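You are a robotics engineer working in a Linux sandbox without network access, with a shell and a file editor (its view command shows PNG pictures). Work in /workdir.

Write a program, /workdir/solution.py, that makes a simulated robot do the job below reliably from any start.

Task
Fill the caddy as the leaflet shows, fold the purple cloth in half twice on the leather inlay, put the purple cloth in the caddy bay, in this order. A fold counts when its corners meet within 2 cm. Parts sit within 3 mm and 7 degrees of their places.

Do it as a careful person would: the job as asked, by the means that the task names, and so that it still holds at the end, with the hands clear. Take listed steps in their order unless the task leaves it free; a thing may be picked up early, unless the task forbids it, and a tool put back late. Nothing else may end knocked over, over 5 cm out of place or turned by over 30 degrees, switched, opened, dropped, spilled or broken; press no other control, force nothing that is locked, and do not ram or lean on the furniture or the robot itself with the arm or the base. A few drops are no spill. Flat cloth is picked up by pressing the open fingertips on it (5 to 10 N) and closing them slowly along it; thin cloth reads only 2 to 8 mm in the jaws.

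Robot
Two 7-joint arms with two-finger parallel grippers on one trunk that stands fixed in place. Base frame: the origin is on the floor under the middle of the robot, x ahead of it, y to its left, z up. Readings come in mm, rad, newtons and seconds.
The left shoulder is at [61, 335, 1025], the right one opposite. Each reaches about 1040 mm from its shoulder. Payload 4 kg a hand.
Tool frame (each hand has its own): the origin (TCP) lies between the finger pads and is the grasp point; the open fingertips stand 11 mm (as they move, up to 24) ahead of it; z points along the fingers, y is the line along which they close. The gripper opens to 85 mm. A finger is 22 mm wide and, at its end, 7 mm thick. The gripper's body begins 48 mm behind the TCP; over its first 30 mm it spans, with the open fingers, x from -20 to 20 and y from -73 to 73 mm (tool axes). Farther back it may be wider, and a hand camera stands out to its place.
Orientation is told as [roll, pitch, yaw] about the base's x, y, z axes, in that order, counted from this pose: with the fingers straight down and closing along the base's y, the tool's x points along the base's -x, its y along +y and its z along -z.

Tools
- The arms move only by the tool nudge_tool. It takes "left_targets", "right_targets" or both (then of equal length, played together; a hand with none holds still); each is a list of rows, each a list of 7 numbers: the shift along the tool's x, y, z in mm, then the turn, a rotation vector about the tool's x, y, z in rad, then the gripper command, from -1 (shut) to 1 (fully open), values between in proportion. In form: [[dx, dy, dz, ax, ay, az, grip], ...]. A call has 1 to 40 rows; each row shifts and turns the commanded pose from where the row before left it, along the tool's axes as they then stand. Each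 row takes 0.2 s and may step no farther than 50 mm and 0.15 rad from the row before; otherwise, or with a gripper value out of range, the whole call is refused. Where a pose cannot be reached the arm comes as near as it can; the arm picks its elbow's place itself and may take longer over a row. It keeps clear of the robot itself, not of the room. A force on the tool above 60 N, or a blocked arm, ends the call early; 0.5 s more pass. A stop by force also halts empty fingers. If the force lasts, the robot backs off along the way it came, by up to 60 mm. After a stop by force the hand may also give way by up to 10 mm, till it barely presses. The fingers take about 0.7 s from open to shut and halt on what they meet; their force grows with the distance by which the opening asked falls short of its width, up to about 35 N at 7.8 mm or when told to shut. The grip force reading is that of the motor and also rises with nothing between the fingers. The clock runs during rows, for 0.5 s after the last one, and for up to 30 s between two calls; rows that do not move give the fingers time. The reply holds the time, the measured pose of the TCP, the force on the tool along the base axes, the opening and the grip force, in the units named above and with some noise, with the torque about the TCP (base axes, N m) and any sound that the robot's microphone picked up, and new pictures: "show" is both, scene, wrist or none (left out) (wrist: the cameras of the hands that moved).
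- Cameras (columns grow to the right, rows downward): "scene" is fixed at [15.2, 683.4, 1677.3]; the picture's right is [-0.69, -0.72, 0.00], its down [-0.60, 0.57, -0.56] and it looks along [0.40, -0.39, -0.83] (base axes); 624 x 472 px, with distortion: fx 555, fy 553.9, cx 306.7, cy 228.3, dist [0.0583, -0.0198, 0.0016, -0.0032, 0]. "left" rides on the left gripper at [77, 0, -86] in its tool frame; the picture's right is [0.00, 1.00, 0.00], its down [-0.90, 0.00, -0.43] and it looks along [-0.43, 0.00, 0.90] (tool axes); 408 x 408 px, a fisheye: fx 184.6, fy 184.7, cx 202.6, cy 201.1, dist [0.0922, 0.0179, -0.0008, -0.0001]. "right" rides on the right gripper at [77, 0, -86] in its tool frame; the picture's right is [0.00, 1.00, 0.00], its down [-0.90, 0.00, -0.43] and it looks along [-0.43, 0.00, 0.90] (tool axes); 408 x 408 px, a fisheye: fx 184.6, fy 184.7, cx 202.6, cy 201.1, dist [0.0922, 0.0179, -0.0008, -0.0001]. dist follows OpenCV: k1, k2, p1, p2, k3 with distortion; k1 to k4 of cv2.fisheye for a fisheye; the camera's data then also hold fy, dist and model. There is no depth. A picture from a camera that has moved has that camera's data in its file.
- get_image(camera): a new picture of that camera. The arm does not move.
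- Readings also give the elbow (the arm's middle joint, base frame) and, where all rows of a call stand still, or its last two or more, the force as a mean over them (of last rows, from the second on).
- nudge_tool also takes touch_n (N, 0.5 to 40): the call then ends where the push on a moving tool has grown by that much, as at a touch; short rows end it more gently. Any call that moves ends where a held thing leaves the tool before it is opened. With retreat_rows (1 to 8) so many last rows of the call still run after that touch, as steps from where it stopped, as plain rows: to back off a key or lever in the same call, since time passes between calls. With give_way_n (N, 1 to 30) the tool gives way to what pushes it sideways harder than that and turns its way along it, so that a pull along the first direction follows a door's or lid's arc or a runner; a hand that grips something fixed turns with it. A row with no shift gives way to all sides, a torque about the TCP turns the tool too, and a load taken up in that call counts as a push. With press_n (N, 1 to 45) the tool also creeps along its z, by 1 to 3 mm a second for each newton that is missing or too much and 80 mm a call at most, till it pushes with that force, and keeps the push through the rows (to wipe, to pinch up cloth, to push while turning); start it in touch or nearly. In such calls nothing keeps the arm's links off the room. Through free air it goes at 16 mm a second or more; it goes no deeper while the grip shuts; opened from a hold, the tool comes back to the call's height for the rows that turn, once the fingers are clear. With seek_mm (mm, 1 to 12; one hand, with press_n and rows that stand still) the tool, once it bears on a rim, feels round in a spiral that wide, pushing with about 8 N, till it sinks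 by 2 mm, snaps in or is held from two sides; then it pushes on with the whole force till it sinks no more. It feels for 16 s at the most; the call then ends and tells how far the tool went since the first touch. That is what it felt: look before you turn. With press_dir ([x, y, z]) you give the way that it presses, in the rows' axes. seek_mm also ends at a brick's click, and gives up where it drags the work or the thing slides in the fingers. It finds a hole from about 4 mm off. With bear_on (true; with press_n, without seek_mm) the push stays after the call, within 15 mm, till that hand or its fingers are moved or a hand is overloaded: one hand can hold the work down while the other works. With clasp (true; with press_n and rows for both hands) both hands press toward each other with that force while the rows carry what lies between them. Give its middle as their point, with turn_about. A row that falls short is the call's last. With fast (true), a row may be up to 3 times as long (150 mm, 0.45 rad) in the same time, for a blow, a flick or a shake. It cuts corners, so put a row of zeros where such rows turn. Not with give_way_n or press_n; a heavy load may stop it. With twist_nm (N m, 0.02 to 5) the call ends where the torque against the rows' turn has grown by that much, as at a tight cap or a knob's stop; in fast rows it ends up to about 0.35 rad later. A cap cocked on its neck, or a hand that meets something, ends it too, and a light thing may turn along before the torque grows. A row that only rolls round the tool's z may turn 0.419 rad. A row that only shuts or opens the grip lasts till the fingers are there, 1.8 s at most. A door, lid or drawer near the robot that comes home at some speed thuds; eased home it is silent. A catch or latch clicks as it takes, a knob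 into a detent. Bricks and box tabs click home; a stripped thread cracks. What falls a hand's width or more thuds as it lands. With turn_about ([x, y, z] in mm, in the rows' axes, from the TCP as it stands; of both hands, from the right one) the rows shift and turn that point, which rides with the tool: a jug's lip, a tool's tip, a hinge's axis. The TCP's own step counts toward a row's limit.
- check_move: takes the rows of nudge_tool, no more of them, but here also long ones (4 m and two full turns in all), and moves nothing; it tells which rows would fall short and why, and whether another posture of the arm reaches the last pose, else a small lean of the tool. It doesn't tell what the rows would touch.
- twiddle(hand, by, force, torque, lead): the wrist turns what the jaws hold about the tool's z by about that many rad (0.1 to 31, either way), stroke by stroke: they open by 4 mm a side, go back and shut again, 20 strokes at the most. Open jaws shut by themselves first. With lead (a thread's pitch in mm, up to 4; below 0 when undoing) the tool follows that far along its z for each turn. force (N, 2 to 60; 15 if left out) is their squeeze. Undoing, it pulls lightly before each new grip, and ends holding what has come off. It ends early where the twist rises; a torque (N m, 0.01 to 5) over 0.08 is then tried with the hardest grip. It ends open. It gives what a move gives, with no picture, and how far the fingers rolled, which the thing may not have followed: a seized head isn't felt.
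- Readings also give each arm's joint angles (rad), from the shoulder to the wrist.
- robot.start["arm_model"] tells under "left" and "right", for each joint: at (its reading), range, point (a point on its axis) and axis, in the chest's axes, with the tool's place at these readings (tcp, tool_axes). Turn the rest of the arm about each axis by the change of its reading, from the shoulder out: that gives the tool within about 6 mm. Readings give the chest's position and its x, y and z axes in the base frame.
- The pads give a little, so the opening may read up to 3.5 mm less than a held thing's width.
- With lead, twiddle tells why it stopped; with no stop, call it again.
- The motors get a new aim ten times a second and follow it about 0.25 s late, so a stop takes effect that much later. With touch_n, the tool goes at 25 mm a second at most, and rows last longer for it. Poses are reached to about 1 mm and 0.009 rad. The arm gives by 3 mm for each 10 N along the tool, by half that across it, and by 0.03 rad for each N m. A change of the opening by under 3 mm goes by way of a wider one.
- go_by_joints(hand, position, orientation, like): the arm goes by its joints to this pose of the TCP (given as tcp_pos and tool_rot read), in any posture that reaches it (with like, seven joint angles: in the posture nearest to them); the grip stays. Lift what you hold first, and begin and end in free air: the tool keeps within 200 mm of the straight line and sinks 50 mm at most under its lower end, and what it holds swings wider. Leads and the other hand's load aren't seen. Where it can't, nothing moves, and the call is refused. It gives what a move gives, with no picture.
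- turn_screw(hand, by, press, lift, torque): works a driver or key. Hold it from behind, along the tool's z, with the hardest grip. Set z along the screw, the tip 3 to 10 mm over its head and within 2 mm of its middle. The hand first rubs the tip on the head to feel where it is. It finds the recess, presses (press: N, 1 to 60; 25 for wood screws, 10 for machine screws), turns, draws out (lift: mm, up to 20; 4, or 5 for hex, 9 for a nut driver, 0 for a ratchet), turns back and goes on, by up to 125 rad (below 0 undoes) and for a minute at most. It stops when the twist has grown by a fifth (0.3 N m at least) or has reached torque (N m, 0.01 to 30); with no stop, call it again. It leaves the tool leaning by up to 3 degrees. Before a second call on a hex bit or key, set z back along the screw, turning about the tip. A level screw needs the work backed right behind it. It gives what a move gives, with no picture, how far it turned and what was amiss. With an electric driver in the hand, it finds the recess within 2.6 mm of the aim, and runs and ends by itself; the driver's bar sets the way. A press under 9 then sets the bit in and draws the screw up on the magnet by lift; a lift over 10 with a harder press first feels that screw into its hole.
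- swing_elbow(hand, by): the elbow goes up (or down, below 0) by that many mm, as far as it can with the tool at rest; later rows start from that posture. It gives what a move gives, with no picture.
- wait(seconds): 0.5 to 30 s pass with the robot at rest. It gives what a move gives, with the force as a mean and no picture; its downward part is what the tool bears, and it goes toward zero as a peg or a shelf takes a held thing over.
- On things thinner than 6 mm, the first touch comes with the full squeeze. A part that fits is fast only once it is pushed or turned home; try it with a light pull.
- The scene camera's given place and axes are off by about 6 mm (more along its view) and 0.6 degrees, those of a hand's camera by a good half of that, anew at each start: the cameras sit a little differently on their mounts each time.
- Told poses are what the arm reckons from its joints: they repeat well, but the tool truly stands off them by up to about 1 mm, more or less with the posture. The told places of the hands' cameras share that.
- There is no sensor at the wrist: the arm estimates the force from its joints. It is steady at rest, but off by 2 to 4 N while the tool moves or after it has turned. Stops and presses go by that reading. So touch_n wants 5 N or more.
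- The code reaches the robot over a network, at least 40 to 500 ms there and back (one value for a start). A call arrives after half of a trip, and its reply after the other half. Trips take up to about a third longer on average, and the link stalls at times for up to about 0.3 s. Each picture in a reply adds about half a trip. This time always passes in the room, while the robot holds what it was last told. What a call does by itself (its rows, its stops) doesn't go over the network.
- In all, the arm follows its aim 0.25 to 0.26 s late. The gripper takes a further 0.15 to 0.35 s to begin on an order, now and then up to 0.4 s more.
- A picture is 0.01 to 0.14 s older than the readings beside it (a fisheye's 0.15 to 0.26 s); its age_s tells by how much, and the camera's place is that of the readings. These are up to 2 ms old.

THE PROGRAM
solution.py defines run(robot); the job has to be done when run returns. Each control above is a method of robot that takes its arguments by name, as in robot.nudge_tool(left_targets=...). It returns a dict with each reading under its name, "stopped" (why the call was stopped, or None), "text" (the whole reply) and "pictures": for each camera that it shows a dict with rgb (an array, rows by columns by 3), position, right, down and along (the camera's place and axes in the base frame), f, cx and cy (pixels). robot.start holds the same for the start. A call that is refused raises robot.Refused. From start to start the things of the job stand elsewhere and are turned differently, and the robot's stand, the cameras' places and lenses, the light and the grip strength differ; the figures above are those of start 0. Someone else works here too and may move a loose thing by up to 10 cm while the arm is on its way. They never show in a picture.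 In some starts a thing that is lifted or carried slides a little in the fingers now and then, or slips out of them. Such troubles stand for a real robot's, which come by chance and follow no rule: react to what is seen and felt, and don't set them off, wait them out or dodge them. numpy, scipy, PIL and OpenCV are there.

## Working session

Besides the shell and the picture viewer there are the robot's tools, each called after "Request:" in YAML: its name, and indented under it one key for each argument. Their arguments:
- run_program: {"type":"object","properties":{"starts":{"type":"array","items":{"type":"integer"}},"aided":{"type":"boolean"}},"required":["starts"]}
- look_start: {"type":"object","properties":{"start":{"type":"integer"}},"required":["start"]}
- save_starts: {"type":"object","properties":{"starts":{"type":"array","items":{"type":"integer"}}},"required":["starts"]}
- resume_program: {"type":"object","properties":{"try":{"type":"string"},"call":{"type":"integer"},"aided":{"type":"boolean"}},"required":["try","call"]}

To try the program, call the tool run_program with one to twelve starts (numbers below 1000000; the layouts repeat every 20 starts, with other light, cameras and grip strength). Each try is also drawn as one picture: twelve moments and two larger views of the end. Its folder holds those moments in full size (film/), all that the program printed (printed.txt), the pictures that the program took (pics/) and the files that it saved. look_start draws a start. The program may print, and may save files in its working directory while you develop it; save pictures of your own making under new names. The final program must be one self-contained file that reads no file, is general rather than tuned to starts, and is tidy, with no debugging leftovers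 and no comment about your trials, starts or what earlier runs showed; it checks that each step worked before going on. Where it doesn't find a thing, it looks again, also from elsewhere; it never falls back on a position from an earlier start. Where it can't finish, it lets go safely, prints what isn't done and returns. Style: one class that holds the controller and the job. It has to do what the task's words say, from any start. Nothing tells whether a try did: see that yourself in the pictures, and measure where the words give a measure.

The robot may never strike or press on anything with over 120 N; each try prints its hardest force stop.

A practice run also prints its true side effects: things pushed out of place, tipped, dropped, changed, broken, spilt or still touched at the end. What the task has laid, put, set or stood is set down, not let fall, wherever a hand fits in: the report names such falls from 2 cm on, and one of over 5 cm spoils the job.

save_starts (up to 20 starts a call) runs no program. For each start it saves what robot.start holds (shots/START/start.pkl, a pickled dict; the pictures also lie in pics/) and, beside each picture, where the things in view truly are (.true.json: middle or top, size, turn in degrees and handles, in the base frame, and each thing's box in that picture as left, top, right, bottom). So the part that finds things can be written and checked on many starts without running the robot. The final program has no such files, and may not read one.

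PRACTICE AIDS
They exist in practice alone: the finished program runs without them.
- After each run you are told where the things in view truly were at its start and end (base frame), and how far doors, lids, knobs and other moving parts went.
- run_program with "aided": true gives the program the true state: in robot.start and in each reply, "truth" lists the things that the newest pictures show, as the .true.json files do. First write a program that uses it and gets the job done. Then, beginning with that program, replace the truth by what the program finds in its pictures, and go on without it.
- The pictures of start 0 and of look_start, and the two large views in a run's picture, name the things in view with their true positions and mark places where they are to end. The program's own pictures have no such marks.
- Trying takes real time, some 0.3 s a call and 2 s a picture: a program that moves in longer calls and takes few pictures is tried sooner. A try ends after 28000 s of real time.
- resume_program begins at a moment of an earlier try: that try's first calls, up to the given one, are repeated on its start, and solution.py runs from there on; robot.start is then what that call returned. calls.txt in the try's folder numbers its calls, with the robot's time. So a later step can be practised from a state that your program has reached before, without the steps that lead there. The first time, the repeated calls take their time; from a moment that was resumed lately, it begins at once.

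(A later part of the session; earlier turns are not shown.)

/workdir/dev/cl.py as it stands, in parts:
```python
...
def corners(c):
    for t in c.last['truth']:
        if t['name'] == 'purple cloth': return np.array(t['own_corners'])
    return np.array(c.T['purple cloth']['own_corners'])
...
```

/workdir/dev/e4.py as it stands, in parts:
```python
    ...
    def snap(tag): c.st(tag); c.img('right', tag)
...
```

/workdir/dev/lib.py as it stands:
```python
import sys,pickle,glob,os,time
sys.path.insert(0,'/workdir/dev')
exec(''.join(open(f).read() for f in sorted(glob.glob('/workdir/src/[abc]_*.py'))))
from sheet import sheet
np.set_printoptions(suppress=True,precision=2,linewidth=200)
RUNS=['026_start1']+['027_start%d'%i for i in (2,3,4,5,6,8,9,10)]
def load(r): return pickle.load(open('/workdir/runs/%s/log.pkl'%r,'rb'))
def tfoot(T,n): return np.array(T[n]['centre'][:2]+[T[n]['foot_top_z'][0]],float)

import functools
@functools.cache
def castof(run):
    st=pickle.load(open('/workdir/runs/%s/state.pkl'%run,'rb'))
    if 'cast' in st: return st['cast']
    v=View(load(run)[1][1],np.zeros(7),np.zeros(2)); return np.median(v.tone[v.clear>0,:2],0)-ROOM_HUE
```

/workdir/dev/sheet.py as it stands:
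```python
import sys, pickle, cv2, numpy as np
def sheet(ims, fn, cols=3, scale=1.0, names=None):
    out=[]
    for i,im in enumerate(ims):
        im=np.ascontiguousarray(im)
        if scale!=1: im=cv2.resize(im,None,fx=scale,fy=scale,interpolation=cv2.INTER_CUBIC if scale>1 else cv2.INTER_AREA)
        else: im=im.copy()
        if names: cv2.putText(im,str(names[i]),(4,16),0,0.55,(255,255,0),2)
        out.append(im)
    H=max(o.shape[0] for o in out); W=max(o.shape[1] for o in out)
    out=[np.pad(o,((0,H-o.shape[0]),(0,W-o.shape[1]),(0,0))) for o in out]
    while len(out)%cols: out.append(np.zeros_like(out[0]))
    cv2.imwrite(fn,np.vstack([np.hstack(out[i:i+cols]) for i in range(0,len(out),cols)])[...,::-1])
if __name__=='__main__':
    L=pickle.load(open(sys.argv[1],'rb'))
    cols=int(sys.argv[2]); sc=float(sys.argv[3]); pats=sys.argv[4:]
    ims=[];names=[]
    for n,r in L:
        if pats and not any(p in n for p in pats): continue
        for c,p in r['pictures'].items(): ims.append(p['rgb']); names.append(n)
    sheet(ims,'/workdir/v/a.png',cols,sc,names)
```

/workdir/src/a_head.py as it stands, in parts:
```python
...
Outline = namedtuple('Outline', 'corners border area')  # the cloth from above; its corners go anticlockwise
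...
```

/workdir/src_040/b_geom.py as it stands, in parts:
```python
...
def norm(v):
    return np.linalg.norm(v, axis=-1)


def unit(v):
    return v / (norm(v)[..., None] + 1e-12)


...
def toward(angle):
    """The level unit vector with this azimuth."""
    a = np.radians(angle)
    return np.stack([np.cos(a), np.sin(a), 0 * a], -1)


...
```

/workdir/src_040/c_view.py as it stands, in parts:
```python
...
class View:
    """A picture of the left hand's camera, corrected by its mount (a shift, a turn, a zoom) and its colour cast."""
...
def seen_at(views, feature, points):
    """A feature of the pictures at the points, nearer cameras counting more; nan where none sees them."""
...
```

```bash
cd /workdir && for r in 041 042 043 044 052 053 054 055; do echo "== $r"; grep -vE "joints|^end|^  lay" runs/${r}_*/notes.txt | cut -c1-150 | head -14; done
```

```text
== 041
trial 0 25 0 9
   pinch w [4.8] [[-35, -48, 8], [-54, -38, 1], [-60, -40, 2], [-58, -24, 3]] spread 34
   lift  w [4.0] [[-37, -48, 24], [-56, -33, 1], [-61, -34, 2], [-59, -17, 5]] spread 43
   STOP 232 522.5 nudge_tool stopped in row 3 (left hand): the held thing left the tool; the commanded pose is now the measured one [467.2, 119.2, 774
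   after w [80.0] [[-53, -72, 4], [-58, -73, 1], [-62, -73, 2], [-63, -57, 3]] spread 19
trial 0 0 0 9
   pinch w [11.6] [[-52, -36, 4], [-54, -46, 1], [-59, -48, 2], [-58, -31, 3]] spread 17
   again w [12.0] [[-54, -36, 4], [-54, -48, 1], [-58, -50, 2], [-58, -33, 3]] spread 17
   lift  w [11.6] [[-57, -25, 3], [-58, -38, 1], [-63, -38, 2], [-60, -21, 4]] spread 17
   after w [80.0] [[-58, -69, 5], [-57, -80, 1], [-62, -82, 2], [-60, -64, 3]] spread 18
trial 90 0 0 9
   pinch w [4.8] [[-46, -64, 3], [-44, -88, 1], [-54, -83, 2], [-51, -56, 2]] spread 33
   lift  w [4.4] [[-33, -67, 5], [-43, -88, 1], [-49, -81, 1], [-39, -60, 2]] spread 28
   after w [80.0] [[-54, -70, 4], [-53, -92, 1], [-64, -85, 2], [-61, -63, 3]] spread 31
== 042
  plan [521.3 161.2 744.  -97.1   0. ] [(45.6, 1.0, 10.0), (-45.6, 1.0, 10.0)]
  rub 193 {'left': 0, 'right': 0} w [9.6, 11.6] tips [array([567.8, 155.3, 743.4]), array([479.6, 168.1, 742.6])] q [array([ 0.1, -0.1,  1.1, -0.1]), 
  rub 194 {'left': 70, 'right': 62} w [70.5, 62.8] tips [array([565.1, 155.5, 735.2]), array([477.5, 166.7, 736.7])] q [array([ 0.1, -0.1,  1.1, -0.1]
False
   pinch w 69.9 62.4 along [-114 -109  128  129] across [-10  -4 -10 -10] spread 243 F 1
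   hang -0.5 w 69.9 62.4 along [  8  14 250 251] across [53 58 44 44] spread 243 F -0
             laid 15 w 69.5 61.6 along [-163 -158   84   86] across [44 50 52 53] spread 249 F 1
   hang 1.0 w 69.9 62.4 along [ 20  24 267 268] across [52 59 53 53] spread 248 F 0
             laid 15 w 69.5 61.6 along [-141 -136  106  108] across [42 49 56 56] spread 249 F -1
   hang 2.5 w 69.9 62.4 along [ 42  47 289 290] across [51 57 52 52] spread 248 F 1
             laid 15 w 69.2 61.6 along [-119 -115  126  128] across [44 52 61 62] spread 247 F 1
   hang 2.5 w 69.9 62.4 along [ 63  67 309 310] across [51 57 57 57] spread 248 F 1
             laid 40 w 69.5 61.6 along [-100  -95  146  147] across [46 53 66 66] spread 248 F 1
   hang 2.5 w 69.9 62.4 along [ 83  87 329 331] across [53 60 58 58] spread 249 F 0
== 043
  plan [524.2 160.8 744.  -97.1   0. ] [(48.6, 1.0, 10.0), (-48.6, 1.0, 10.0)]
  rub 193 {'left': 0, 'right': 0} w [11.2, 3.6] tips [array([572.8, 152.1, 743.2]), array([479.3, 168.8, 742.7])] q [array([ 0.1, -0.1,  1.1, -0.1]), 
   pinch w 11.2 3.6 along [-108 -106  106  108] across [-1  5 -6 -7] spread 216 F 1
   hang -0.5 w 10.4 3.6 along [-14  -6  -2  -1] across [ 3 10  3 -1] spread 13 F 1
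             laid 15 w 10.4 3.2 along [-109 -110 -109  -99] across [ 2 12  8 -3] spread 18 F 1
   hang 1.0 w 10.4 3.2 along [-11  -7  -3   2] across [ 5 14  8  2] spread 15 F 3
             laid 15 w 10.0 3.2 along [-108 -109 -108 -103] across [ 2 13  5 -3] spread 17 F 1
   hang 2.5 w 8.1 3.2 along [-21 -16   2   5] across [  4  10 -10  -3] spread 28 F 3
             laid 15 w 3.2 3.2 along [-110 -111 -111 -100] across [  6  12  -7 -11] spread 26 F 1
   hang 2.5 w 2.9 2.9 along [-20 -16  -8   3] across [ 5 11 -8 -8] spread 27 F 1
             laid 40 w 3.2 2.9 along [-111 -112 -111 -101] across [  6  12  -7 -10] spread 25 F -0
   hang 2.5 w 2.9 2.9 along [-18 -13  -8   2] across [ 7 13 -6 -4] spread 24 F 1
             laid 7 w 3.2 2.9 along [-112 -111 -112 -100] across [  7  13  -8 -11] spread 27 F 1
   hang 4.0 w 2.9 2.9 along [-19 -14 -12   2] across [ 8 13 -7 -1] spread 22 F 2
== 044
  plan [ 524.   157.8  744.  -100.6    0. ] [(48.8, 1.0, 10.0), (-48.8, 1.0, 10.0)]
  rub 193 {'left': 0, 'right': 0} w [3.2, 3.6] tips [array([572.7, 147.8, 743. ]), array([478.5, 168.6, 742.8])] q [array([ 0.1, -0.1,  1.1, -0. ]), a
   pinch w 3.2 3.6 along [-110 -103  105  109] across [-8 -7 14 10] spread 220
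   1 (50, 50) tilt 0 drift 0 True w 3.2 3.2 along [-106 -110 -110 -101] across [-16  -8   4  -8] spread 21
   STOP 201 425.6 nudge_tool 209, 1.227, 0.0, 0.986, 1.988]
right_elbow: [182.0, -32.9, 1296.1]
chest p [486.4, 173.8, 837.4]
   1 (50, 0) tilt 0 drift 0 False w 2.9 3.2 along [-63 -66 -63 -46] across [-13  -6   5  -8] spread 21
   STOP 203 427.4 nudge_tool 29, 0.209, 1.237, 0.003, 1.014, 1.997]
right_elbow: [178.9, -43.0, 1308.1]
 [486.4, 166.0, 853.5]
   1 (0, 0) tilt 0 drift 0 True w 2.9 3.2 along [-107 -108 -103  -89] across [-14  -4  11  -4] spread 26
   -1 (0, 0) tilt 0 drift 0 True w 3.6 3.2 along [ 79 103 107 106] across [-30 -10  -2  -7] spread 39
   -1 (40, 0) tilt 0 drift 0 True w 2.9 3.2 along [ 80 101 108 104] across [-30 -12  -2  -8] spread 40
== 052
      start 225 w 80.3 along [-66 -58 -58 -64] across [-46 -66 -65 -63] z [2 3 1 2] spread 21
   STOP 228 506.6 nudge_tool stopped in row 8 (left hand): the held thing left the tool; the commanded pose is now the measured one [467.5, 134.5, 758
aside 0 w 8.8 hover 6.8
      lift 234 w 4.4 along [-59 -56 -53 -57] across [-20 -26 -25 -29] z [16 14  1  1] spread 18
      after 238 w 80.0 along [-59 -58 -56 -58] across [-59 -65 -69 -75] z [2 2 1 2] spread 16
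aside 6 w 10.0 roll 3.6
      lift 247 w 3.6 along [-58 -56 -54 -56] across [-28 -33 -40 -45] z [5 5 1 1] spread 19
      after 251 w 80.3 along [-61 -58 -55 -58] across [-67 -73 -80 -85] z [4 5 1 2] spread 18
   STOP 254 598.0 nudge_tool stopped in row 20 (left hand): the held thing left the tool; the commanded pose is now the measured one [468.4, 134.5, 76
aside -3 w 4.0
      lift 257 w 3.6 along [-63 -60 -58 -61] across [-34 -40 -48 -52] z [5 5 1 1] spread 18
      after 261 w 80.3 along [-64 -61 -57 -61] across [-70 -75 -85 -90] z [2 3 1 2] spread 20
   STOP 264 641.2 nudge_tool stopped in row 25 (left hand): the held thing left the tool; the commanded pose is now the measured one [473.6, 133.0, 76
aside 3 w 3.6
== 053
   over 186 w 33.1 tip [-116   -1   45] (c0 c3 c1 c2) along [-128 -126  121  123] across [-64 -55 -62 -59] z [2 1 1 1] spread 251
   pinch 191 w 2.3 tip [-101    3    1] (c0 c3 c1 c2) along [-103 -122  112  118] across [-51 -42 -62 -56] z [20  1  1  1] spread 240
   arc30 193 w 2.0 tip [-85  -3  38] (c0 c3 c1 c2) along [-105 -126  113  118] across [-51 -48 -62 -55] z [53  1  1  1] spread 244
   arc90 195 w 2.0 tip [ 0  0 90] (c0 c3 c1 c2) along [  1 -10 113 118] across [-52 -55 -62 -55] z [109   7   1   1] spread 160
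   arc140 197 w 2.0 tip [73 -1 61] (c0 c3 c1 c2) along [ 86  32 113 119] across [-53 -65 -62 -56] z [78  7  1  1] spread 90
   arc178 199 w 2.0 tip [95 -1  9] (c0 c3 c1 c2) along [121  32 112 119] across [-34 -67 -62 -56] z [28  8  1  1] spread 96
   open 201 w 31.2 tip [95  0 11] (c0 c3 c1 c2) along [127  37 117 122] across [-37 -68 -62 -55] z [28  8  1  1] spread 97
   out 203 w 30.0 tip [124  -1  28] (c0 c3 c1 c2) along [144  37 117 122] across [-31 -68 -61 -55] z [1 8 1 1] spread 113
cloth 207 size [135 182] SPREAD 113 (c3 c0 c1 c2) along [-68  39  12  17] across [-14  22  -7  -1] z [8 1 1 1]
   end 208 w 30.0 tip [ 71 -76 136] (c0 c3 c1 c2) along [144  37 117 122] across [-31 -68 -61 -55] z [1 8 1 1] spread 113
== 054
(1, 18, 25, 33, -3, 20, 0)  pinch 192 w 2.9 tip [23 22  1] top [24 -2  7] bot [18  7  0] |  lift 194 w 1.6 tip [28 14 18] top [ 27 -10  21] bot [8 4 1
   MOVED 197 398.2 silver dip jar [689.0, 481.0, 770.0] [724.0, 501.0, 770.0] -29.0 -40.0 tilt 0 tcp [517.1, 357.9, 782.7]
   MOVED 197 398.2 polish bottle [692.0, 418.0, 785.0] [715.0, 438.0, 785.0] 68.0 57.0 tilt 0 tcp [517.1, 357.9, 782.7]
   MOVED 197 398.2 rinse bottle [691.0, 359.0, 782.0] [702.0, 380.0, 782.0] -37.0 -49.0 tilt 0 tcp [517.1, 357.9, 782.7]
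   MOVED 197 398.2 rouge stick [630.0, 487.0, 774.0] [668.0, 518.0, 774.0] 127.0 115.0 tilt 0 tcp [517.1, 357.9, 782.7]
   MOVED 197 398.2 swab tube [631.0, 440.0, 777.0] [659.0, 471.0, 777.0] -141.0 -152.0 tilt 0 tcp [517.1, 357.9, 782.7]
   MOVED 197 398.2 wax stick [631.0, 393.0, 775.0] [650.0, 426.0, 775.0] -56.0 -68.0 tilt 0 tcp [517.1, 357.9, 782.7]
   MOVED 197 398.2 dusting brush [630.0, 351.0, 781.0] [641.0, 385.0, 781.0] 26.0 15.0 tilt 0 tcp [517.1, 357.9, 782.7]
   MOVED 197 398.2 caddy [565.0, 421.0, 754.0] [591.0, 466.0, 754.0] -90.0 -101.0 tilt 0 tcp [517.1, 357.9, 782.7]
(-1, 18, 25, 50, -2.5, 9, 1)  plow 207 w 51.2 tip [ 47 -20  -2] top [41  8  1] bot [ 22 -11   0] |  lift 210 w 2.9 tip [ 25 -17  25] top [24  7 56] bo
(1, 18, 25, 50, -2.5, 15, 1)  plow 220 w 52.4 tip [46 21 -3] top [ 32 -11   5] bot [30  6  1] |  lift 223 w 2.3 tip [22 15 22] top [22 -8 41] bot [21 
(-1, 18, 25, 33, -5, 9, 0)  pinch 236 w 5.2 tip [ 22 -21   3] top [25  9  3] bot [13 -8  1] |  lift 238 w 1.6 tip [ 28 -16  24] top [31 12 30] bot [4 
(1, 18, 35, 43, -4, 15, 0)  pinch 251 w 6.4 tip [34 21  1] top [23 -1 14] bot [31 11  0] |  lift 253 w 3.6 tip [36 15 23] top [28 -9 30] bot [35  7 20
   MOVED 256 496.9 rouge stick [668.0, 519.0, 774.0] [671.0, 521.0, 774.0] 115.0 114.0 tilt 0 tcp [475.8, 345.7, 787.4]
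== 055
32 3 7 50 0
     pinch 228 w 2.9 along [ -90  -99 -102  -96] across [-70 -51 -65 -68] z [4 3 2 1] spread 21
     hang 230 w 2.9 along [-2 -9 10 19] across [-78 -46 -62 -62] z [35 11  1  3] spread 41
     laid 232 w 2.9 along [ -75 -100 -118  -99] across [-83 -52 -60 -69] z [2 3 1 1] spread 49
cloth 238 size [140 150] SPREAD 49 (c3 c0 c1 c2) along [ -1  23  -2 -20] across [ 14 -18  -3   7] z [3 2 1 1]
25 3 7 50 0
     pinch 242 w 2.0 along [ -84 -108 -128 -111] across [-80 -51 -56 -65] z [3 3 1 1] spread 51
     hang 244 w 1.6 along [-19   6  -8  22] across [-74 -42 -52 -64] z [28  2  1  1] spread 49
     laid 246 w 2.0 along [ -83 -140 -156 -121] across [-83 -21 -31 -61] z [7 2 1 1] spread 90
cloth 254 size [150 174] SPREAD 90 (c3 c0 c1 c2) along [-18  45   5 -33] across [ 26 -29 -12  14] z [2 8 1 1]
40 3 7 50 0
     pinch 258 w 2.3 along [ -44 -113 -131  -93] across [-91 -39 -44 -71] z [5 2 1 1] spread 99
     hang 260 w 2.3 along [ -7 -15 -31  12] across [-85 -24 -27 -60] z [43  2  1  1] spread 76
     laid 262 w 2.3 along [ -51 -132 -149 -106] across [-92 -11 -21 -60] z [4 2 1 1] spread 121
```

```bash
cd /workdir && for r in runs/046* runs/040*; do echo "== $r"; grep -E "SPREAD|pinch_middle|rub" $r/notes.txt | cut -c1-150 | tail -9; done; cat dev/t29.py | head -40
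```

```text
== runs/046_start201
  rub 190 w [1.9, 1.9]
== runs/046_start202
  rub 184 w [1.3, 1.9]
== runs/046_start203
  rub 188 w [2.3, 2.3]
  rub 209 w [2.0, 3.1]
cloth 222 size [165 204] SPREAD 174 (c3 c0 c1 c2) along [ 42 -60 -36  54] across [ 53  -9 -97  52] z [3 2 1 1]
== runs/046_start204
  rub 207 w [2.0, 3.5]
== runs/046_start205
  rub 180 w [2.1, 2.4]
== runs/046_start206
  rub 184 w [1.5, 3.5]
  rub 207 w [2.5, 2.5]
cloth 218 size [153 149] SPREAD 69 (c3 c0 c1 c2) along [  6 -20 -18  32] across [ -3 -11 -17  31] z [3 1 1 1]
  rub 227 w [6.8]
  pinch_middle True 0 8 () edges 79.0 -69.8
cloth 234 size [148 138] SPREAD 53 (c3 c0 c1 c2) along [ 11 -14 -11  14] across [  3 -18 -13  28] z [8 6 6 6]
  rub 241 w [6.8]
  pinch_middle True 0 -4 () edges 75.0 -64.4
cloth 248 size [124 149] SPREAD 57 (c3 c0 c1 c2) along [ 21 -19 -15  13] across [  5 -18 -17  30] z [7 6 5 6]
== runs/040_start152
  rub 204 {'left': (60, 0), 'right': (52, 0)} w [10.8, 3.2] tips [array([497.5, 160.3, 743.1]), array([411.3, 172.5, 743. ])] q [array([ 0.1, -0.1,  0
  rub 205 {'left': (0, 70), 'right': (0, 62)} w [70.9, 61.9] tips [array([495.2, 160. , 734.8]), array([410.2, 171.6, 737.1])] q [array([ 0.1, -0.1,  
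  rub 222 {'left': (60, 0), 'right': (52, 0)} w [11.2, 3.6] tips [array([499. , 152.1, 742.6]), array([412.8, 161.8, 743.2])] q [array([ 0.1, -0.1,  0
  rub 223 {'left': (0, 70), 'right': (0, 62)} w [70.9, 62.3] tips [array([496.4, 152.3, 735.1]), array([411.5, 161. , 737.5])] q [array([ 0.1, -0.1,  
  rub 240 {'left': (60, 0), 'right': (52, 0)} w [2.9, 3.6] tips [array([497.9, 148.1, 742.5]), array([414.7, 156.2, 743.4])] q [array([ 0. , -0.1,  0.
  rub 256 {'left': (80, 0)} w [10.8] tips [array([444.7, 143.2, 742.9])] q [array([-0.2,  0.3,  0.5, -0.5])]
  rub 260 {'left': (0, 80)} w [81.4] tips [array([357.3, 422.1, 736. ])] q [array([-0.1,  0.1,  0.3,  0.2])]
  rub 271 {'left': (80, 0)} w [13.3] tips [array([357.1, 394.6, 747.8])] q [array([-0.1,  0.2,  0.3,  0.1])]
  rub 275 {'left': (0, 80)} w [81.7] tips [array([362.3, 420. , 734.3])] q [array([-0.1,  0.2,  0.3,  0.1])]
== runs/040_start153
  rub 173 {'left': (44, 0), 'right': (44, 0)} w [2.0, 2.0] tips [array([569.4, 241.6, 742.9]), array([564.4,  11.7, 742.9])] q [array([-0.3,  0. ,  0.
  rub 193 {'left': (60, 0), 'right': (52, 0)} w [46.4, 35.2] tips [array([568. , 155.2, 740.8]), array([479.1, 168.2, 741.3])] q [array([ 0.1, -0.1,  
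  rub 194 {'left': (0, 70), 'right': (0, 62)} w [70.9, 62.0] tips [array([567.1, 155.3, 734.8]), array([480.4, 167.7, 736.3])] q [array([ 0.1, -0.1,  
  rub 213 {'left': (60, 0), 'right': (52, 0)} w [2.3, 3.6] tips [array([572.1, 153.2, 743.1]), array([487.4, 163.4, 742.8])] q [array([-0.2,  0.1,  1.
  rub 229 {'left': (80, 0)} w [11.6] tips [array([470.2, 142.9, 743.4])] q [array([-0.2,  0.3,  0.6, -0.6])]
  rub 233 {'left': (0, 80)} w [80.3] tips [array([511.7, 421.8, 735.3])] q [array([-0.2,  0.2,  0.6,  0. ])]
== runs/040_start155
  rub 264 {'left': (44, 0), 'right': (44, 0)} w [2.8, 2.4] tips [array([570.4, 392.4, 742.5]), array([564. , 164.5, 742.9])] q [array([-0.5,  0.3,  0.
  rub 288 {'left': (60, 0), 'right': (52, 0)} w [8.8, 4.0] tips [array([548.3, 241.2, 743.1]), array([461.5, 240.8, 743.3])] q [array([-0.1,  0. ,  1.
  rub 289 {'left': (0, 70), 'right': (0, 62)} w [70.4, 62.0] tips [array([545.7, 240.6, 735.2]), array([459.6, 239.5, 738. ])] q [array([-0.1,  0. ,  
  rub 306 {'left': (60, 0), 'right': (52, 0)} w [2.4, 2.8] tips [array([550.3, 232.7, 742.7]), array([467. , 236. , 744.1])] q [array([-0.1,  0. ,  1.
  rub 322 {'left': (80, 0)} w [11.2] tips [array([472.8, 154.4, 742.6])] q [array([-0. ,  0. ,  0.6, -0.2])]
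  rub 326 {'left': (0, 80)} w [80.8] tips [array([510.6, 574.8, 736. ])] q [array([ 0. , -0.1,  0.7,  0.6])]
  rub 337 {'left': (80, 0)} w [4.4] tips [array([515.2, 541.6, 746.8])] q [array([ 0. , -0. ,  0.7,  0.6])]
  rub 341 {'left': (0, 80)} w [80.4] tips [array([510.8, 579.2, 734.8])] q [array([ 0. , -0.1,  0.7,  0.6])]
== runs/040_start159
  rub 187 {'left': (44, 0), 'right': (44, 0)} w [2.1, 2.1] tips [array([385.8, 246.7, 742.4]), array([454.7,  29.3, 742.7])] q [array([-0.4,  0.4,  0.
  rub 212 {'left': (60, 0), 'right': (52, 0)} w [2.7, 2.3] tips [array([499.9, 207. , 743.3]), array([414. , 208.1, 742.8])] q [array([ 0.1, -0.1,  0.
  rub 227 {'left': (80, 0)} w [5.2] tips [array([442.7, 149.5, 742.5])] q [array([-0.1,  0.1,  0.5, -0.5])]
  rub 231 {'left': (0, 80)} w [84.4] tips [array([356.9, 471.9, 733.5])] q [array([-0. , -0. ,  0.3,  0.5])]
exec(open('/workdir/dev/lib.py').read())
for run in sorted(glob.glob('/workdir/runs/046_*')+glob.glob('/workdir/runs/040_*')):
    st=pickle.load(open(run+'/state.pkl','rb')); S=pickle.load(open(run+'/snap.pkl','rb')); out=[]
    for t,r in pickle.load(open(run+'/log.pkl','rb')):
        if t.startswith('move/fold_cloth') or 'pinch_middle' in t or 'carry_cloth' in t:
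            c=Outline(*pickle.loads(S[r['n']-1])['cloth']); v=View(r,st['mount'],st['cast'])
            def cnt(c):
                b=c.border[norm(c.border-v.place)<220]; o=b+12*unit(b-c.corners.mean(0)); return int(np.sum(seen_at([v],'purple',o)>0.5))
            out.append((cnt(c),min(cnt(Outline(c.corners+d,c.border+d,0)) for d in 20*toward(np.arange(0,360,45)))))
    print(run[-3:],out)
```

```bash
cd /workdir && sed -n 1,120p src/c_view.py; cat dev/lib.py
```

```text
# ---------------------------------------------------------------- pictures

class View:
    """A picture of the left hand's camera, corrected by its mount (a shift, a turn, a zoom) and its colour cast."""

    def __init__(self, reply, mount, cast):
        picture = reply['pictures']['left']
        self.rgb = cv2.GaussianBlur(np.asarray(picture['rgb'], np.float32), (0, 0), 0.6)
        self.told_focal = np.array([picture['f'], picture['fy']])
        self.centre = np.array([picture['cx'], picture['cy']])
        self.lens = np.r_[picture['dist'][3::-1], 1.0]
        self.told = np.array([picture['right'], picture['down'], picture['along']]).T
        self.tcp, self.tool = np.array(reply['left_tcp_pos']), self.told @ CAMERA_TURN.T
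        self.remount(mount)
        self.clear = self.clear_part(reply['left_grip_width'])
        self.neutral = np.float32([*cast, np.log(np.percentile(self.rgb[self.clear > 0].mean(-1), 70) + 8)])
        self.tone = self.tone_of(self.rgb)

    def remount(self, mount):
        self.place = self.tcp + self.tool @ (CAMERA_PLACE + mount[:3])
        self.axes = self.told @ Rotation.from_rotvec(mount[3:6], degrees=True).as_matrix()
        self.focal = self.told_focal * (1 + mount[6])

    def project(self, points):
        q = (points - self.place) @ self.axes
        aside = norm(q[..., :2]) + 1e-9
        angle = np.arctan2(aside, q[..., 2])
        return q[..., :2] * (angle * np.polyval(self.lens, angle ** 2) / aside)[..., None] * self.focal + self.centre

    def on_level(self, pixels, z):
        """Where the pixels' rays meet the height z."""
        flat = (pixels - self.centre) / self.focal
        angles = np.linspace(0, 1.6, 800)
        angle = np.interp(norm(flat), angles * np.polyval(self.lens, angles ** 2), angles)[..., None]
        rays = np.concatenate([unit(flat) * np.sin(angle), np.cos(angle)], -1) @ self.axes.T
        return self.place + rays * ((z - self.place[2]) / np.minimum(rays[..., 2:], -1e-3))

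    def clear_part(self, opening):
        """1 where the picture shows the room, 0 on the hand and outside the lens."""
        mask = np.zeros(self.rgb.shape[:2], np.uint8)
        cv2.circle(mask, tuple(map(int, self.centre)), int(1.18 * self.focal[0]), 1, -1)
        tip, half = tip_length(opening), opening / 2
        cuts = [(12, half - 1, half + 9, tip + 1), (12, half - 1, half + 14, tip - 36),
                (20, 0.8 * half - 3, half + 24, tip - 48), (21, 12, 68, -70)]
        mask[int(self.centre[1] + 0.6 * self.focal[1]):] = 0
        for side, pair in product((-1, 1), zip(cuts, cuts[1:])):
            corners = np.array([(x, side * y, z) for wide, *ys, z in pair for x in (-wide, wide) for y in ys])
            pixels = self.project(self.tcp + corners @ self.tool.T)
            cv2.fillConvexPoly(mask, cv2.convexHull(pixels.astype(np.int32)), 0)
        return mask.astype(np.float32)

    def tone_of(self, rgb):
        """Redness, blueness and lightness, as logarithms."""
        red, green, blue = np.moveaxis(np.log(rgb.astype(np.float32) + 8), -1, 0)
        return np.dstack([red - green, blue - green, (red + green + blue) / 3]) - self.neutral

    @cached_property
    def ground(self):
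        """The tone that the picture would have without the small things in it."""
        scale = min(1.0, 21 * max(self.place[2] - TABLE_Z - 60, 80) / (95 * self.focal[0]))
        small = cv2.resize(np.dstack([self.rgb, self.clear]), None, fx=scale, fy=scale, interpolation=cv2.INTER_AREA)
        neutral = np.indices(small.shape[:2]).sum(0)[..., None] % 2 * 255
        median = cv2.medianBlur(np.where(small[..., 3:] > 0.5, small[..., :3], neutral).astype(np.uint8), 21)
        return self.tone_of(cv2.resize(median, self.clear.shape[::-1]))

    @cached_property
    def colours(self):
        """For each of COLOURS, how surely a pixel shows a small thing of that colour."""
        pale, deep = np.array(list(COLOURS.values()), np.float32).transpose(1, 0, 2)
        span, match = (deep - pale) / TONE_SPREADS, 0.0
        glow = ramp(self.ground[..., 1:2], -0.05, 0.25) * np.float32(CLOTH_GLOW)
        for tone in (self.tone, self.tone - glow):
            off = (tone[:, :, None] - pale) / TONE_SPREADS
            along = np.clip((off * span).sum(-1) / (span * span).sum(-1), 0, 1)
            match = np.maximum(match, np.exp(-0.25 * ((off - along[..., None] * span) ** 2).sum(-1)))
        return match * ramp(norm((self.tone - self.ground) / [0.1, 0.13, 0.3]), 0.5, 1.5)[..., None]

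    @cached_property
    def dark(self):
        return ramp(self.ground[..., 2] - self.tone[..., 2], 0.1, 0.5)

    @cached_property
    def purple(self):
        return ramp(self.tone[..., 1], -0.05, 0.12) * ramp(self.tone[..., 0], -0.02, 0.05)

    @cached_property
    def white(self):
        return ramp(self.tone[..., 1], -0.25, -0.15) * ramp(self.tone[..., 2], -0.25, -0.05) * (1 - self.purple)

    @cached_property
    def leather(self):
        """High on the inlay and on the cloth, low on the wood of the table."""
        return np.maximum(self.purple, ramp(self.tone[..., 0] + self.tone[..., 1], -0.08, 0.04))


def ramp(value, low, high):
    return np.clip((value - low) / (high - low), 0, 1)


def sample(image, pixels):
    """The image's values at the pixels, 0 outside it."""
    flat = np.asarray(pixels, np.float32).reshape(-1, 2)
    padded = np.pad(flat, ((0, 512 - len(flat) % 512), (0, 0))).reshape(-1, 512, 2)
    values = cv2.remap(image, padded, None, cv2.INTER_LINEAR).reshape(-1, *image.shape[2:])
    return values[:len(flat)].reshape(*pixels.shape[:-1], *image.shape[2:])


def level_grid(middle, half, step):
    xs, ys = (np.arange(-h, h + step / 2, step) for h in np.broadcast_to(half, 2))
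    return middle + np.stack(np.meshgrid(xs, ys, [0.0], indexing='ij'), -1)[:, :, 0]


def seen_at(views, feature, points):
    """A feature of the pictures at the points, nearer cameras counting more; nan where none sees them."""
    total = weights = 0.0
    for view in views:
        pixels = view.project(points)
        weight = (sample(view.clear, pixels) > 0.99) / norm(points - view.place) ** 3
import sys,pickle,glob,os,time
sys.path.insert(0,'/workdir/dev')
exec(''.join(open(f).read() for f in sorted(glob.glob('/workdir/src/[abc]_*.py'))))
from sheet import sheet
np.set_printoptions(suppress=True,precision=2,linewidth=200)
RUNS=['026_start1']+['027_start%d'%i for i in (2,3,4,5,6,8,9,10)]
def load(r): return pickle.load(open('/workdir/runs/%s/log.pkl'%r,'rb'))
def tfoot(T,n): return np.array(T[n]['centre'][:2]+[T[n]['foot_top_z'][0]],float)

import functools
@functools.cache
def castof(run):
    st=pickle.load(open('/workdir/runs/%s/state.pkl'%run,'rb'))
    if 'cast' in st: return st['cast']
    v=View(load(run)[1][1],np.zeros(7),np.zeros(2)); return np.median(v.tone[v.clear>0,:2],0)-ROOM_HUE
```

```bash
cd /workdir && cat > dev/t30.py <<'P'
exec(open('/workdir/dev/lib.py').read())
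def fits(cloth,view,shifts):
    outward=5*unit(cloth.border-cloth.corners.mean(0))[::4]
    border=cloth.border[::4]+shifts[:,None]
    step=seen_at([view],'purple',border-outward)-seen_at([view],'purple',border+outward)
    return np.nansum(step*(norm(border-view.place)<300),1)
def moved(c,v):
    sh=np.vstack([[0,0,0]]+[r*toward(np.arange(0,360,360/n)) for r,n in ((12,8),(20,12))])
    f=fits(c,v,sh); return int(f[0]),int(f[1:].max())
for run in sorted(glob.glob('/workdir/runs/046_*')+glob.glob('/workdir/runs/040_*')+glob.glob('/workdir/runs/079_*')+glob.glob('/workdir/runs/080_*')):
    st=pickle.load(open(run+'/state.pkl','rb')); S=pickle.load(open(run+'/snap.pkl','rb')); out=[]
    for t,r in pickle.load(open(run+'/log.pkl','rb')):
        if t.startswith('move/fold_cloth') or 'pinch_middle' in t:
            c=Outline(*pickle.loads(S[r['n']-1])['cloth']); v=View(r,st['mount'],st['cast'])
            m=[np.array([moved(Outline(c.corners+d,c.border+d,0),v) for d in R*toward(np.arange(0,360,30))]) for R in (15,50)]
            out.append((moved(c,v),*[int((x[:,0]-x[:,1]).max()) for x in m],int(m[1][:,0].max())))
    print(run[-3:],out[:4])
P
python dev/t30.py
```

```text
152 [((152, 101), -43, 0, 55), ((134, 74), -57, -1, 13), ((143, 82), -57, 0, 24), ((143, 82), -55, 0, 28)]
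153 [((151, 100), -49, -6, 79), ((132, 78), -57, 0, 22), ((136, 75), -52, 0, 25)]
155 [((152, 100), -48, -5, 77), ((130, 75), -50, -6, 66), ((126, 66), -50, -3, 36)]
159 [((143, 67), -43, 0, 7), ((121, 78), -42, -5, 71)]
201 [((154, 104), -42, -4, 78), ((108, 65), -27, -2, 38), ((108, 70), -29, -1, 36), ((109, 67), -26, -1, 37)]
202 [((154, 104), -46, -3, 77)]
203 [((151, 100), -49, -6, 78), ((118, 65), -51, -4, 30)]
204 [((141, 73), -31, 0, 3), ((109, 61), -16, -9, 40), ((106, 60), -19, -10, 40), ((103, 60), -29, -6, 38)]
205 [((150, 99), -45, -3, 77), ((121, 75), -25, -4, 37), ((120, 75), -23, -3, 39), ((121, 74), -23, -4, 38)]
206 [((153, 104), -48, 0, 52), ((112, 71), -38, -3, 34), ((113, 50), -48, -5, 14), ((88, 43), -29, -3, 13)]
153 [((150, 101), -49, -6, 78), ((123, 71), -49, -8, 58)]
153 [((150, 99), -49, -6, 75), ((129, 74), -50, -7, 62)]
```

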